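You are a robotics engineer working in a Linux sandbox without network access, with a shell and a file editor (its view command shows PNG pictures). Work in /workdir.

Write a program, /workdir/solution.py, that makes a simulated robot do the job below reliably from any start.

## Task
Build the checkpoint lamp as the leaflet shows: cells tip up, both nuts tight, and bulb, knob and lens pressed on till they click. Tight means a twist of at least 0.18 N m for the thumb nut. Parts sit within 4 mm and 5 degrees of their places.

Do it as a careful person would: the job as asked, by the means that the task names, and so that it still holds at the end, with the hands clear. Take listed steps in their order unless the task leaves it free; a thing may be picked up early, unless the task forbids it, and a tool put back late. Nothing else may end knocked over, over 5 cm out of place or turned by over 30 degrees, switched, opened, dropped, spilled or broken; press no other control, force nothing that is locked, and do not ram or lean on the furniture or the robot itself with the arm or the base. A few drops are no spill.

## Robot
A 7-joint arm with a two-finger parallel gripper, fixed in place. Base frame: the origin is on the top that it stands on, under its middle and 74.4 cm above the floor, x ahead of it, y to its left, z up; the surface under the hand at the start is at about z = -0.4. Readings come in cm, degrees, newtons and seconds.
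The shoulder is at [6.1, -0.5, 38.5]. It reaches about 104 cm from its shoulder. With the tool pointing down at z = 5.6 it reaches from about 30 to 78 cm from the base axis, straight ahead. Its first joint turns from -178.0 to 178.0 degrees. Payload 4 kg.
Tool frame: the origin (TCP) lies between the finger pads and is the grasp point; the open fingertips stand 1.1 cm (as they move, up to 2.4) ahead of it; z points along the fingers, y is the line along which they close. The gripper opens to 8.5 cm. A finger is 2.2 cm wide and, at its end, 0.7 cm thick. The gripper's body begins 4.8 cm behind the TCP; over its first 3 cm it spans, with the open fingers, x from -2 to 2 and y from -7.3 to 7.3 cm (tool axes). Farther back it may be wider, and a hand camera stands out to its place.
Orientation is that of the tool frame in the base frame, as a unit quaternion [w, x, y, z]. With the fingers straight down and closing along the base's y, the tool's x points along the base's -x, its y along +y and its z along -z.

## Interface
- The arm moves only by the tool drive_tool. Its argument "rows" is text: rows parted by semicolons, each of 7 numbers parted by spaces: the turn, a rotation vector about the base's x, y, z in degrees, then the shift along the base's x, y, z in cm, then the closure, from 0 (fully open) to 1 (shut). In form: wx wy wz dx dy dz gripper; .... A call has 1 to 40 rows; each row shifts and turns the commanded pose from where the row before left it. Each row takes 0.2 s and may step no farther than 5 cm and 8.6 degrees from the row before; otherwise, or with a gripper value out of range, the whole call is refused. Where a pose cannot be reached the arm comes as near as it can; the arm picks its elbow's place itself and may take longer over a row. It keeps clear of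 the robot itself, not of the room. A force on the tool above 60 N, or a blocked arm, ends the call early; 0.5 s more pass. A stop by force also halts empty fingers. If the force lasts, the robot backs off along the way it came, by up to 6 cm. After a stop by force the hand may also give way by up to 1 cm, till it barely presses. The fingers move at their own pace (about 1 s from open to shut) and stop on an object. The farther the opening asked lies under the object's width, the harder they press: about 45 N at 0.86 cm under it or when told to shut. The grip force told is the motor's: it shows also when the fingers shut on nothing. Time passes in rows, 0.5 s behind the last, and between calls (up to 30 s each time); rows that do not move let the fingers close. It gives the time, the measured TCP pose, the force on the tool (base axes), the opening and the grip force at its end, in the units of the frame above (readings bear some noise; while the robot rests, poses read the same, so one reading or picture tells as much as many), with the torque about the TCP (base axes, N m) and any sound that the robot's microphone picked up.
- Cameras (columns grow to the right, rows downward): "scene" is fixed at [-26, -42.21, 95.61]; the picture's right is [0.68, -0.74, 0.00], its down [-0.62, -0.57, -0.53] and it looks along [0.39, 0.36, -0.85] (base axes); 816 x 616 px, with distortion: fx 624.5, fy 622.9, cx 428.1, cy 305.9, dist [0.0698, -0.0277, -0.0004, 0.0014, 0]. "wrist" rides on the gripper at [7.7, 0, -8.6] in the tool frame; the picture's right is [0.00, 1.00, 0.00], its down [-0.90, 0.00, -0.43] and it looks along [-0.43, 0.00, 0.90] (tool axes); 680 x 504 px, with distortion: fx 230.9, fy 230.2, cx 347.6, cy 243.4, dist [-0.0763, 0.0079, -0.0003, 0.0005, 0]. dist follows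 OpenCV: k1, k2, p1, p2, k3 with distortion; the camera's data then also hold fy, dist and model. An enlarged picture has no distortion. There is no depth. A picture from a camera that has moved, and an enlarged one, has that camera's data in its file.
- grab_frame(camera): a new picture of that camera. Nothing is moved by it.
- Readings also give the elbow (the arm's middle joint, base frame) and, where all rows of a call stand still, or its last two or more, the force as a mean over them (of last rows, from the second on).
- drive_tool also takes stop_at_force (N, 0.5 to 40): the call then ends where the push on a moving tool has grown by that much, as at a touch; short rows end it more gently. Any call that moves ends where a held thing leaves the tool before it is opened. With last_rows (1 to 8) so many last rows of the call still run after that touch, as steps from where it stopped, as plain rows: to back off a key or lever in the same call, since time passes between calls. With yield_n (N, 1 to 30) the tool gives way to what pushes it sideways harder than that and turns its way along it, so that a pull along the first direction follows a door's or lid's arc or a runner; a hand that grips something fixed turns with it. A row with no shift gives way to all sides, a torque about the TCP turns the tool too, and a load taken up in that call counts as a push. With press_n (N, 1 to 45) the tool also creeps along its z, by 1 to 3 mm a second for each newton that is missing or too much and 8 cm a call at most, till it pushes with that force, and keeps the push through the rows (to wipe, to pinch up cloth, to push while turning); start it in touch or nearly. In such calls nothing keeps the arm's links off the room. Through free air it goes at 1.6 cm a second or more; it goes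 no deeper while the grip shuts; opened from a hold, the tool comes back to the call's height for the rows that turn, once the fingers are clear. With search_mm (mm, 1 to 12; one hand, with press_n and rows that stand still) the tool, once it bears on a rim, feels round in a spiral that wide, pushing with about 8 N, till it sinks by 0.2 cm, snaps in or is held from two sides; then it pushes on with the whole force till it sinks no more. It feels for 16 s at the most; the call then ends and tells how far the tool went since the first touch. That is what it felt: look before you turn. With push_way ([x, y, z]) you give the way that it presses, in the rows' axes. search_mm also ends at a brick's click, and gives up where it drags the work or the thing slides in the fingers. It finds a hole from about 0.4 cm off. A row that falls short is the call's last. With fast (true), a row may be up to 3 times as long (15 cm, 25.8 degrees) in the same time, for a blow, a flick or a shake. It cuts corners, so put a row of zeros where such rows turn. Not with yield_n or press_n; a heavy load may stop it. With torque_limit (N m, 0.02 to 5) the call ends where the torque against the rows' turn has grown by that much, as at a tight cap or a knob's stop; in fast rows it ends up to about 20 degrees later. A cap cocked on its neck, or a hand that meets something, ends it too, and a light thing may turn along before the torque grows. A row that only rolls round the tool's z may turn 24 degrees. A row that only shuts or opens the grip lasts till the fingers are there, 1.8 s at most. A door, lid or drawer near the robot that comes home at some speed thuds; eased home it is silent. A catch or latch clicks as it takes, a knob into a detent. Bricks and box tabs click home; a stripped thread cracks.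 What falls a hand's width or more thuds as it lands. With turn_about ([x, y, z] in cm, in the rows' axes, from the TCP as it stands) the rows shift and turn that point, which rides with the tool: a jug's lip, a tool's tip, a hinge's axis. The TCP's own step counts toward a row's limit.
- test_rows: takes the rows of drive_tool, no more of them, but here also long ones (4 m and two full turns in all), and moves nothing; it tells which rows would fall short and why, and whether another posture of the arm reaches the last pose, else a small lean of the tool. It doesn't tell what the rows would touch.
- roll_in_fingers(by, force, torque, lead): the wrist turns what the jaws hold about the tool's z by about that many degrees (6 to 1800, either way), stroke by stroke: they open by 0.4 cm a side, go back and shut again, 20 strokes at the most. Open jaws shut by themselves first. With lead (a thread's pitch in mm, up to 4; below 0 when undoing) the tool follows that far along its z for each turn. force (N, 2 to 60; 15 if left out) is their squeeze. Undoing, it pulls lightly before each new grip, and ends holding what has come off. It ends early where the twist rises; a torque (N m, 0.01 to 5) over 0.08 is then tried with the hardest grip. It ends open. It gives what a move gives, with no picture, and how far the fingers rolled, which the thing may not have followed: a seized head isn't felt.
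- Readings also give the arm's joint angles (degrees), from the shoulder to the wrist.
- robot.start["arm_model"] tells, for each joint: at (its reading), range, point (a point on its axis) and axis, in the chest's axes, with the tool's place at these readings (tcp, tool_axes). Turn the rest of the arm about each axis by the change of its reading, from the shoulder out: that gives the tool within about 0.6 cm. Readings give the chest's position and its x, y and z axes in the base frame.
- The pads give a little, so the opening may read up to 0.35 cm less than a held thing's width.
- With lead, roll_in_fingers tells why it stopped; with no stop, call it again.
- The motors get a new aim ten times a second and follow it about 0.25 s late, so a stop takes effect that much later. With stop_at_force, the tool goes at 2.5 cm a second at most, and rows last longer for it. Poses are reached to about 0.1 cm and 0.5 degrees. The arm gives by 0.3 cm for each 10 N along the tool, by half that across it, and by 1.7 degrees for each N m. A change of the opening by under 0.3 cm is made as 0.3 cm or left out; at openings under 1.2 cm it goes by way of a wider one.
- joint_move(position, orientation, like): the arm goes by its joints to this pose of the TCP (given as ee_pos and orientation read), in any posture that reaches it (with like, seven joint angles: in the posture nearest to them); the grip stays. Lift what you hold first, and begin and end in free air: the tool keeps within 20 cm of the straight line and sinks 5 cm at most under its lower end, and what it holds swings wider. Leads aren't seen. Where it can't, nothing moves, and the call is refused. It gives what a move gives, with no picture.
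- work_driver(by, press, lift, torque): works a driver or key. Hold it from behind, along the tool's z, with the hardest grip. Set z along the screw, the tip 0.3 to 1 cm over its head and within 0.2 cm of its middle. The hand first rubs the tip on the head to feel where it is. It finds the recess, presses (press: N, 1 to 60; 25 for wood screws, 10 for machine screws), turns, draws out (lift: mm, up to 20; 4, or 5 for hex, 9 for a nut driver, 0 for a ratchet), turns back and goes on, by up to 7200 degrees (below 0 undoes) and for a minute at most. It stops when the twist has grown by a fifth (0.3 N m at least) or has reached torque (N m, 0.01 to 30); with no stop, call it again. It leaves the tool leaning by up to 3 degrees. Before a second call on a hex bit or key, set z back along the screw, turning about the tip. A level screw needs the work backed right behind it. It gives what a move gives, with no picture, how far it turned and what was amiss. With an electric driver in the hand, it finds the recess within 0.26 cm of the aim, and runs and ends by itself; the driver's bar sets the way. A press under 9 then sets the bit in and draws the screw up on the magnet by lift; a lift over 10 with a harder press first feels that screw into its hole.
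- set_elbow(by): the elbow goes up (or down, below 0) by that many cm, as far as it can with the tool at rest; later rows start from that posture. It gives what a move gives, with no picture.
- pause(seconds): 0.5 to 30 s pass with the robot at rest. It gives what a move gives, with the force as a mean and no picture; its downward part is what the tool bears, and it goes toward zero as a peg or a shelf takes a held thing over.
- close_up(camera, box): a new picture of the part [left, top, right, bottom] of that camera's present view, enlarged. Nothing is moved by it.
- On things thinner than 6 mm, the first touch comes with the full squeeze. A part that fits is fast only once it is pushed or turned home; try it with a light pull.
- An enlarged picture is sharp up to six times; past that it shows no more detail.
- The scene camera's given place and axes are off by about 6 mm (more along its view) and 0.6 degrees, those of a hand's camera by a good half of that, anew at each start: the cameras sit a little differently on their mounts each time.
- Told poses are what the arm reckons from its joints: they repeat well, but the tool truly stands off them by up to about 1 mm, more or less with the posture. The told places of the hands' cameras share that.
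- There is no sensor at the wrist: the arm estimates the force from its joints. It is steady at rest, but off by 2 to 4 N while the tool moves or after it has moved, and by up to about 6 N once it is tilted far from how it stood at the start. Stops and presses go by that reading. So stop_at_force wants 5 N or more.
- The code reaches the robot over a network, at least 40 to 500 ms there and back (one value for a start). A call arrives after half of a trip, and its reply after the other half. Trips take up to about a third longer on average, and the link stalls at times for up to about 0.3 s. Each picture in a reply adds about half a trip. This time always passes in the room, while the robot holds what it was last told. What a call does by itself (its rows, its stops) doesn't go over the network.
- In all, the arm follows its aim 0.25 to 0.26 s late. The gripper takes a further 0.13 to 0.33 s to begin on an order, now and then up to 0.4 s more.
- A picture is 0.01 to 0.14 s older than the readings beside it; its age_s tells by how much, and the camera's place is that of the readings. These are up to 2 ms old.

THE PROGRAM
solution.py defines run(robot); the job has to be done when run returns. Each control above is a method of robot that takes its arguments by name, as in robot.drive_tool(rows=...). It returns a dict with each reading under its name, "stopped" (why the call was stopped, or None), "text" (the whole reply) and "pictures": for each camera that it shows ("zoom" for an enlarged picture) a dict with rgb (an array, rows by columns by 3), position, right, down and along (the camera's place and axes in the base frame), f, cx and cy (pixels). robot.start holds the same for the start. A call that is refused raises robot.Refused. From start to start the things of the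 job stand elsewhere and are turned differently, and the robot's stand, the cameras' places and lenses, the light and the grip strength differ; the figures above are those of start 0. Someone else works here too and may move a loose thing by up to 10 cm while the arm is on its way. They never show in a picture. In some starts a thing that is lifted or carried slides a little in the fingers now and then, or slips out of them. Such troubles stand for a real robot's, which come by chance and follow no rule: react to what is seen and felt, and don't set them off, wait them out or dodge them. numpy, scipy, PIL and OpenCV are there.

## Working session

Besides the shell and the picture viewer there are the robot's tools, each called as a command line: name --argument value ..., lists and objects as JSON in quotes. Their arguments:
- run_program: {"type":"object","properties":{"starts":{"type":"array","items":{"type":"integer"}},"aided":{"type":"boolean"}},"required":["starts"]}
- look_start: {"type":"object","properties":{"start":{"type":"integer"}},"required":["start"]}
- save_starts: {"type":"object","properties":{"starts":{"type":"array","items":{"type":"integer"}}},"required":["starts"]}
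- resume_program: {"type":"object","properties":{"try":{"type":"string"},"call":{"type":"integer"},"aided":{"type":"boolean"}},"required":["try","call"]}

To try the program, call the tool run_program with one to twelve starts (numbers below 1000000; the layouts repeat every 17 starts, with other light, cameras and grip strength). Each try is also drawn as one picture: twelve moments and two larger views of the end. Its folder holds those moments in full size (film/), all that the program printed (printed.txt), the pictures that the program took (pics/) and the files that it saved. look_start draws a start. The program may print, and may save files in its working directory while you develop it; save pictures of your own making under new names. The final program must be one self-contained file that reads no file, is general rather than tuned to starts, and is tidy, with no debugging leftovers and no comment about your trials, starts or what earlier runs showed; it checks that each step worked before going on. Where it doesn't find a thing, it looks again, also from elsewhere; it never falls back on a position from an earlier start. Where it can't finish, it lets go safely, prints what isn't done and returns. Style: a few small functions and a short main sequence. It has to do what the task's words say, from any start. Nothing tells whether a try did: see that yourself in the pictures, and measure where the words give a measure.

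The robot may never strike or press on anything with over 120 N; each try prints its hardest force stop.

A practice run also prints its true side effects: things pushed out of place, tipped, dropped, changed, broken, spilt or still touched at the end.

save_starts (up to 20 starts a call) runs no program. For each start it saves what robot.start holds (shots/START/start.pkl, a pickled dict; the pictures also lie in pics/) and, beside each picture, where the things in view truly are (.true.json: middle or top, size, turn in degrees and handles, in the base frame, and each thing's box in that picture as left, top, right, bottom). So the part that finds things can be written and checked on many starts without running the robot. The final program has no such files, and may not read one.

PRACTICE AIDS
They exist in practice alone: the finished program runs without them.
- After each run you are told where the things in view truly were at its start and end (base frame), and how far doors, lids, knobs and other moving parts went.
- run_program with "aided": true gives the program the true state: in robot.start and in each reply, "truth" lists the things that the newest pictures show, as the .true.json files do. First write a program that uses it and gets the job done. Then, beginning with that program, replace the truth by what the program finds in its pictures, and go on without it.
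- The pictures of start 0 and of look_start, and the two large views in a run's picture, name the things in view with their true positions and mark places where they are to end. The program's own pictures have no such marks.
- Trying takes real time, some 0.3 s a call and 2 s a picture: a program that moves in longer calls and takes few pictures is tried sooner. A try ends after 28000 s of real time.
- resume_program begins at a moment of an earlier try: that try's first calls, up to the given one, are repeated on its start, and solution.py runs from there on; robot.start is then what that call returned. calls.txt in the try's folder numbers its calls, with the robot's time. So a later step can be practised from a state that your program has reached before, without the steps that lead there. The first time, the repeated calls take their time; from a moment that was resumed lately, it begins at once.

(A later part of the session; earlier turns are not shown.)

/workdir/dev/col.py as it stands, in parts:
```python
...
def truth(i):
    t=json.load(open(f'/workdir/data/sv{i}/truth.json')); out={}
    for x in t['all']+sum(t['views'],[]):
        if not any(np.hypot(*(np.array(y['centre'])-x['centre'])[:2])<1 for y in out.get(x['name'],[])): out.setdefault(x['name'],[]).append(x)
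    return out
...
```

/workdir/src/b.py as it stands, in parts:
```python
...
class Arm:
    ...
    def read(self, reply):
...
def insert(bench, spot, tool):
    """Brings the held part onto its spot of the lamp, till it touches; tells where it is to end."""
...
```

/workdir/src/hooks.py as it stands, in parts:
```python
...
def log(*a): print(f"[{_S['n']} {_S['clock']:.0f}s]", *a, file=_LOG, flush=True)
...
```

View /workdir/m.png

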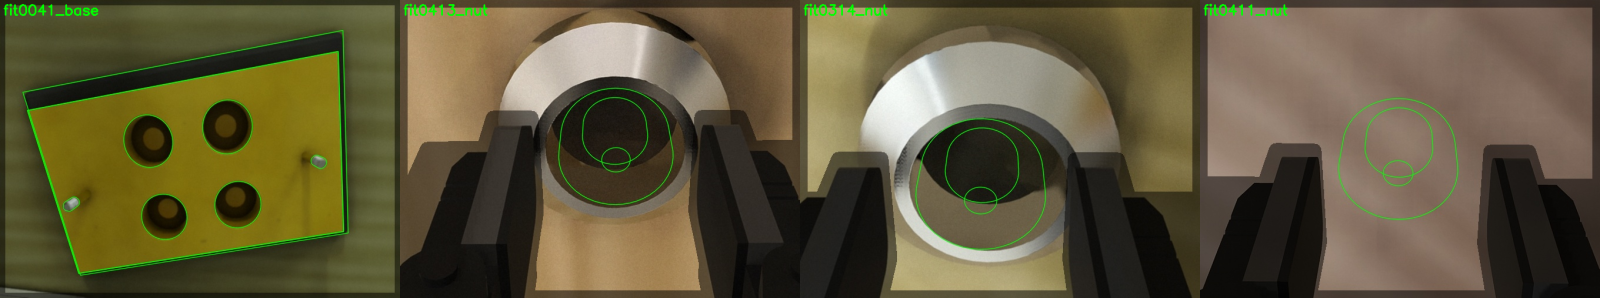

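```bash
cd /workdir && cat > dev/stats.py <<'E'
import re,glob,sys,numpy as np
np.set_printoptions(precision=2,suppress=True,linewidth=200)
R={};I={};S={};H={}
for f in sorted(glob.glob(f'/workdir/runs/{sys.argv[1]}_start*/log.txt')):
    L=open(f).read().split('\n'); cur=''
    for k,l in enumerate(L):
        if '====' in l: cur=l.split('install ')[1].split(' real')[0]
        m=re.search(r'locate .* -> <(.*?) \[.* sc([\d.]+)>',l)
        if m: R.setdefault(m[1],[]).append(float(m[2]))
        for key,D in (('inspect ->',I),('sight_lamp ->',S),('in_hand ->',H)):
            if key in l:
                j=max(j for j in range(k) if ' fit <' in L[j]); m=re.search(r'fit <(.*?) \[.* sc([\d.]+)> d \[(.*?)\]',L[j]); d=np.array(m[3].split(),float)
                D.setdefault(cur,[]).append((np.linalg.norm(d[3:]),np.linalg.norm(d[:3]),float(m[2]),float(L[j+1].split()[-1]) if 'measure' in L[j+1] else 0))
for k,v in R.items(): print('locate',k,len(v),np.sort(v)[:7],np.median(v))
for n,D in (('inspect',I),('lamp',S),('hand',H)):
  for k,v in D.items(): v=np.array(v); print(n,k,len(v),'shift',np.sort(v[:,0])[-3:],'turn',np.sort(v[:,1])[-2:],'edge',np.sort(v[:,2])[:3],'score',np.sort(v[:,3])[:3])
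E
python3 dev/stats.py 017; grep -h mount runs/017*/log.txt | sed -E 's/.*(sc[0-9.]+).*/\1/' | tr '\n' ' '
```

```text
locate cell 50 [0.4  0.43 0.44 0.45 0.46 0.46 0.49] 0.565
locate cover 11 [0.47 0.51 0.52 0.53 0.56 0.57 0.58] 0.57
locate thumb nut 44 [0.25 0.26 0.27 0.3  0.52 0.54 0.54] 0.61
locate reflector ring 7 [0.45 0.45 0.46 0.47 0.48 0.49 0.49] 0.47
locate bulb 14 [0.4  0.41 0.44 0.45 0.45 0.46 0.51] 0.52
locate knob 9 [0.46 0.46 0.53 0.55 0.57 0.57 0.58] 0.57
locate lens 4 [0.53 0.54 0.62 0.62] 0.5800000000000001
inspect cell 42 shift [0.1  0.11 0.12] turn [0. 0.] edge [0.46 0.47 0.48] score [0.29 0.32 0.32]
inspect cover 9 shift [0.01 0.02 0.05] turn [0.02 0.03] edge [0.62 0.64 0.66] score [0.38 0.47 0.48]
inspect thumb nut 14 shift [0.11 0.14 0.14] turn [0. 0.] edge [0.66 0.67 0.67] score [0.5  0.55 0.57]
inspect reflector ring 6 shift [0.08 0.12 0.13] turn [0. 0.] edge [0.7  0.78 0.81] score [0.48 0.57 0.59]
inspect bulb 5 shift [0.04 0.04 0.04] turn [0. 0.] edge [0.55 0.56 0.58] score [0.39 0.43 0.43]
inspect knob 4 shift [0.07 0.07 0.1 ] turn [0. 0.] edge [0.   0.82 0.82] score [0.   0.47 0.59]
inspect lens 4 shift [0.05 0.06 0.31] turn [0. 0.] edge [0.69 0.71 0.72] score [0.47 0.5  0.51]
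lamp cell 84 shift [0.06 0.07 0.09] turn [0.1  0.12] edge [0.67 0.67 0.68] score [0.38 0.39 0.41]
lamp cover 20 shift [0.15 0.16 0.17] turn [0.73 0.91] edge [0.59 0.62 0.64] score [0.26 0.34 0.38]
lamp thumb nut 31 shift [0.11 0.17 0.6 ] turn [0.85 2.67] edge [0.61 0.61 0.65] score [0.35 0.35 0.38]
lamp reflector ring 12 shift [0.04 0.06 0.07] turn [0.14 0.15] edge [0.58 0.59 0.63] score [0.35 0.4  0.4 ]
lamp bulb 11 shift [0.09 0.09 0.12] turn [0.23 0.32] edge [0.59 0.62 0.63] score [0.32 0.35 0.35]
lamp knob 8 shift [0.04 0.08 0.09] turn [0.11 0.25] edge [0.65 0.66 0.66] score [0.36 0.37 0.44]
lamp lens 8 shift [0.04 0.04 0.32] turn [0.1  0.37] edge [0.56 0.63 0.7 ] score [0.34 0.39 0.48]
lamp  4 shift [0.01 0.05 0.35] turn [0.11 0.9 ] edge [0.84 0.84 0.85] score [0.56 0.61 0.65]
hand cell 87 shift [0.23 0.24 0.25] turn [1.87 1.88] edge [0.28 0.29 0.35] score [0. 0. 0.]
hand cover 22 shift [0.16 0.17 0.17] turn [2.37 3.07] edge [0.51 0.53 0.63] score [0. 0. 0.]
hand thumb nut 34 shift [0.32 0.33 0.41] turn [4.51 9.42] edge [0.37 0.4  0.4 ] score [0. 0. 0.]
hand reflector ring 13 shift [0.11 0.12 0.29] turn [1.17 1.36] edge [0.38 0.39 0.48] score [0. 0. 0.]
hand bulb 16 shift [1.36 1.36 1.7 ] turn [7.61 8.06] edge [0.38 0.38 0.38] score [0. 0. 0.]
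hand knob 8 shift [0.51 0.67 1.07] turn [ 8.18 13.09] edge [0.61 0.65 0.74] score [0. 0. 0.]
hand lens 8 shift [0.11 0.11 0.13] turn [0.45 0.51] edge [0.49 0.55 0.55] score [0. 0. 0.]
sc0.84 sc0.84 sc0.87 sc0.79 sc0.83 sc0.84 sc0.82 sc0.75 sc0.58 sc0.83 sc0.84 sc0.87 
```

```bash
cd /workdir && grep -B1 "in_hand -> <bulb\|in_hand -> <knob" runs/017*/log.txt | grep " fit" | sed -E 's/ +/ /g; s/runs.017_//; s/.log.txt//; s/z\[.*sc/sc/' | awk '{printf "%s%s", $0, (NR%2?" | ":"\n")}' | cut -c1-230; grep -B3 "inspect -> <knob" runs/017*/log.txt | grep "sc0.00" | cut -c1-150
```

```text
start10-[362 1079s] fit <bulb [-1.71 -0.01 3.58] sc0.38> d [ 0. 7.41 0. 1.08 0. -0.83]  | start10-[375 1106s] fit <bulb [-1.44 -0.01 3.37] sc0.38> d [ 0. 8.06 0. 1.34 0. -1.04] 
start10-[405 1176s] fit <bulb [-2.03 -0.01 3.93] sc0.41> d [-0. 5.72 0. 0.76 0. -0.55]  | start10-[437 1254s] fit <bulb [-2.1 0. 3.93] sc0.39> d [ 0. 5.43 -0. 0.7 0. -0.5 ] 
start10-[469 1332s] fit <bulb [-1.74 0.02 3.65] sc0.42> d [-0. 7.49 0. 1.09 0. -0.81]  | start10-[501 1410s] fit <bulb [-1.69 0.03 3.65] sc0.38> d [-0. 7.61 0. 1.06 0. -0.79] 
start11-[491 1210s] fit <bulb [ 1.5 -0.02 5.64] sc0.49> d [ 0. -0.72 0. -0.23 0. 0.17]  | start11-[501 1228s] fit <bulb [ 1.51 -0.02 5.63] sc0.53> d [ 0. -0.61 0. -0.21 0. 0.16] 
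start12-[417 1042s] fit <bulb [ 2.43 -0. 4.87] sc0.50> d [ 0. -0.86 -0. -0.12 0. 0.19]  | start12-[423 1052s] fit <bulb [ 2.46 -0. 4.84] sc0.53> d [-0. 0.36 0. -0.09 0. 0.16] 
start12-[456 1102s] fit <knob [0.01 0.01 2.9 ] sc0.88> d [ 0. -3.94 -0. -0.03 0. 0.06]  | start12-[461 1110s] fit <knob [-0.06 0.01 2.97] sc0.81> d [ 0. -1.38 -0. -0.1 0. 0.13] 
start4-[417 1029s] fit <bulb [2.24 0. 5.23] sc0.46> d [-0. 0.03 0. -0.12 0. 0.19]  | start4-[422 1041s] fit <bulb [2.39 0. 5.19] sc0.51> d [-0. 3.16 0. 0.04 0. 0.16] 
start4-[454 1095s] fit <knob [ 0.32 -0. 2.29] sc0.89> d [ -0. -13.09 -0. 0.33 0. -0.58]  | start4-[458 1102s] fit <knob [-0.05 -0. 3.14] sc0.74> d [ 0. 1.88 0. -0.04 0. 0.27] 
start5-[368 960s] fit <bulb [ 2.78 -0.02 4.56] sc0.54> d [ 0. 0.08 0. -0.07 0. 0.09]  | start5-[373 970s] fit <bulb [ 2.74 -0.02 4.6 ] sc0.46> d [ 0. 0.33 0. -0.11 0. 0.13] 
start5-[406 1027s] fit <knob [0.73 0. 3.05] sc0.74> d [ 0. -1.76 0. -0.25 0. 0.45]  | start5-[411 1038s] fit <knob [0.5 0. 3.56] sc0.65> d [ 0. 8.18 0. -0.49 0. 0.95] 
start7-[504 1124s] fit <bulb [ 2.53 -0. 4.39] sc0.51> d [ 0. -0.14 0. -0.11 0. 0.13]  | start7-[510 1139s] fit <bulb [ 2.73 -0. 4.5 ] sc0.54> d [-0. 0.47 -0. 0.09 0. 0.25] 
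start7-[541 1194s] fit <knob [0.09 0. 2.9 ] sc0.61> d [-0. -3.15 0. -0.02 0. 0.02]  | start7-[545 1200s] fit <knob [0.15 0. 3. ] sc0.82> d [-0. 3.13 0. 0.04 0. 0.12] 
runs/017_start7/log.txt-[558 1218s]   fit <knob [28.05 -8.72  7.43] z[-0.0, -0.0, 1.0] yaw-29.1 s0.987 sc0.00> d [0. 0. 0. 0. 0. 0.] 
runs/017_start7/log.txt:[558 1218s] inspect -> <knob [28.05 -8.72  7.43] z[-0.0, -0.0, 1.0] yaw-29.1 s0.987 sc0.00>
```

```bash
cd /workdir && cat > dev/seat.py <<'E'
import re,sys,glob
for f in sorted(glob.glob(f'/workdir/runs/{sys.argv[1]}_start*/log.txt')):
  L=open(f).read().split('\n'); cur=''
  for k,l in enumerate(L):
    if '====' in l: cur=l.split('install ')[1].split(' real')[0].split()[-1]
    if 'insert ->' in l and cur in sys.argv[2:]:
        g=[float(x) for x in re.search(r'-> \[(.*?)\]',l)[1].split()]; out=[]
        j=k-1
        while 'press_' in L[j] or 'press_' in L[j-1] or 'press_' in L[j-2]: j-=1
        for m in L[j:k+20]:
            p=re.search(r'\[([-\d.]+), ([-\d.]+), ([-\d.]+)\] F',m)
            if p and ('roll_' in m or 'press_' in m or m==L[j]): out.append(''.join(re.findall(r'press_=(\d+)',m))+'s'*('search' in m)+'(%s)'%' '.join('%.2f'%(float(a)-b) for a,b in zip(p.groups(),g)).replace('0.','.')+' '.join(re.findall(r'(?:rolled|stopped|heard): (\d+|the \w+|\w+)',m)))
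            if 'inspect' in m or 'FAILED' in m: break
        print(f.split('start')[1][:-8],l.split()[0],cur,l.split(']')[-2],' '.join(out))
E
python3 dev/seat.py 017 bulb knob lens ring; python3 dev/seat.py 017 cell | grep "s("
```

```text
10 [339 ring [-0.8, -5.0, -6.9 (.11 .02 .51)
11 [393 ring [0.2, -0.0, 2.0 (.04 -.01 .07)
11 [508 bulb [-29.9, 17.7, 59.0 (.01 -.02 1.20) 10s(.04 .32 .16) 20(.08 .35 .08) 32(.04 .28 -.14)snap
12 [391 ring [4.2, 8.5, -26.3 (-.05 .03 -.04)
12 [429 bulb [40.3, 29.9, -53.5 (.00 .04 1.23) 10s(-.14 -.30 .16) 20(-.07 -.34 .12) 32(-.04 -.30 -.02)snap
12 [467 knob [-0.1, 0.5, 56.3 (.00 -.03 .32) 20(-.04 .01 .21)snap
12 [502 lens [0.3, 0.2, 3.1 (.03 .01 .29) 20(.04 -.03 .26) 32(-.03 -.05 .15)snap
4 [361 ring [-0.6, -5.0, -9.1 (.00 .02 -.04)
4 [428 bulb [32.8, 31.2, -46.5 (-.01 -.07 .21) 20(-.01 -.10 .07)snap
4 [465 knob [-0.2, 0.2, -54.5 (-.01 .04 .30) 20(-.01 .04 .28) 32(-.02 .08 .17)snap
4 [502 lens [0.2, 0.1, 1.0 (.06 -.01 .28) 20(.06 -.01 .15)snap
5 [343 ring [0.0, 0.3, 3.8 (-.04 .02 .04)
5 [379 bulb [-51.7, 18.4, 70.1 (-.02 .07 .18) 20(.00 .10 .13) 32(-.02 .11 .02)snap
5 [418 knob [32.1, 23.8, -53.3 (-.01 .02 1.23) 10s(.10 -.16 .19)snap
5 [454 lens [-0.3, 0.0, 3.6 (.08 .02 .30) 20(-.02 -.06 .14)snap
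7 [433 ring [-0.3, -0.2, -2.2 (-.07 -.01 .04)
7 [516 bulb [47.0, 18.0, -69.1 (-.01 -.11 1.28) 10s(.02 -.45 .30) 20(.01 -.32 .14)snap
7 [552 knob [-3.3, 3.7, 42.0 (.02 .03 .31) 20(-.04 .03 .20)snap
7 [586 lens [-0.0, 0.1, -2.6 (.08 -.03 .31) 20(.03 -.03 .18)snap
1 [141 cell [-4.9, 1.6, 71.5 (.06 .04 2.85) 10s(-.03 .03 -.02)
```

```bash
cd /workdir && python3 - <<'E'
import re,glob,numpy as np,sys
sys.path.insert(0,'dev')
from col import truth
np.set_printoptions(precision=3,suppress=True,linewidth=200)
D={}
for i in range(1,13):
    l=[l for l in open(f'runs/017_start{i}/log.txt') if 'mount' in l][0]
    m=re.search(r'<base \[(.*?)\].* s([\d.]+) sc',l); p=np.array(m[1].split(),float); s=float(m[2]); T=truth(i)
    D.setdefault('xy',[]).append(np.r_[np.array(T['lamp base'][0]['centre'][:2])-p[:2],T['lamp base'][0]['size'][0]/24-s])
    for n,v in T.items():
        for x in v:
            if 'foot_top_z' in x and n in ('lamp base','lamp cell','lamp cover','thumb nut','reflector ring','plug-in bulb','switch knob','amber lens'): D.setdefault(n,[]).append(np.r_[(np.array(x['foot_top_z'])-p[2])/s,np.array(x['size'])/s])
for n,v in D.items(): print(n,np.mean(v,0),np.std(v,0)[:2])
E
grep -h "TRUE plug" runs/017_start{4,5,7,11,12}/log.txt | sed -E 's/ +/ /g' | cut -c1-95
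```

```text
xy [ 0.002 -0.018 -0.   ] [0.025 0.035]
lamp base [-0.082  9.914 23.99  15.007  9.996] [0.061 0.059]
lamp cell [-0.082  5.968  3.306  3.306  6.015] [0.061 0.064]
lamp cover [-0.082  5.699 20.978 11.986  5.798] [0.061 0.042]
reflector ring [-0.082  1.727  5.591  5.591  1.792] [0.061 0.058]
thumb nut [-0.082  1.519  2.7    2.7    1.601] [0.061 0.059]
plug-in bulb [-0.082  2.099  2.198  2.198  5.383] [0.061 0.055]
amber lens [-0.082  9.914  8.758  8.758  9.996] [0.061 0.059]
switch knob [-0.082  1.623  1.644  1.644  1.688] [0.061 0.059]
[417 1029s] TRUE plug-in bulb off [-0.15 -0.19 -0.11] tool [ 0.09 -0.04 0.24] tilt 90 yaw 137.0
[421 1041s] TRUE plug-in bulb off [ 0.06 0.13 -0.08] tool [-0.03 -0.07 0.14] tilt 1 yaw -107.0 
[422 1041s] TRUE plug-in bulb off [ 0.06 0.13 -0.08] tool [-0.03 -0.07 0.14] tilt 1 yaw -107.0 
[368 960s] TRUE plug-in bulb off [ 0.04 -0.01 -0.05] tool [-0.02 0.05 0.03] tilt 90 yaw 165.0 -
[372 970s] TRUE plug-in bulb off [-0.02 -0.16 0.09] tool [-0.17 -0. 0.08] tilt 0 yaw 93.0 , 1.0
[373 970s] TRUE plug-in bulb off [-0.02 -0.16 0.09] tool [-0.17 -0. 0.08] tilt 0 yaw 93.0 , 1.0
[504 1124s] TRUE plug-in bulb off [ 0.05 -0.21 -0.11] tool [0.04 0.16 0.17] tilt 90 yaw 63.0 , 
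[509 1139s] TRUE plug-in bulb off [-0.01 0.13 -0.21] tool [ 0.08 -0.02 0.23] tilt 0 yaw -68.0 ,
[510 1139s] TRUE plug-in bulb off [-0.01 0.13 -0.21] tool [ 0.08 -0.02 0.23] tilt 0 yaw -68.0 ,
[491 1210s] TRUE plug-in bulb off [-0.19 -0.13 -0.13] tool [0.02 0.13 0.23] tilt 90 yaw 152.0 ,
[500 1228s] TRUE plug-in bulb off [ 0. -0.16 -0.07] tool [-0.09 0.03 0.15] tilt 0 yaw 80.0 , 1.
[501 1228s] TRUE plug-in bulb off [ 0. -0.16 -0.07] tool [-0.09 0.03 0.15] tilt 0 yaw 80.0 , 1.
[417 1042s] TRUE plug-in bulb off [-0.11 0.14 -0.22] tool [-0. -0.05 0.28] tilt 90 yaw 29.0 , -
[422 1052s] TRUE plug-in bulb off [-0.05 0.13 -0.13] tool [0.01 0.04 0.19] tilt 1 yaw -96.0 7, 
[423 1052s] TRUE plug-in bulb off [ 0.05 0.13 -0.13] tool [ 0.02 -0.06 0.18] tilt 1 yaw -96.0 7
```

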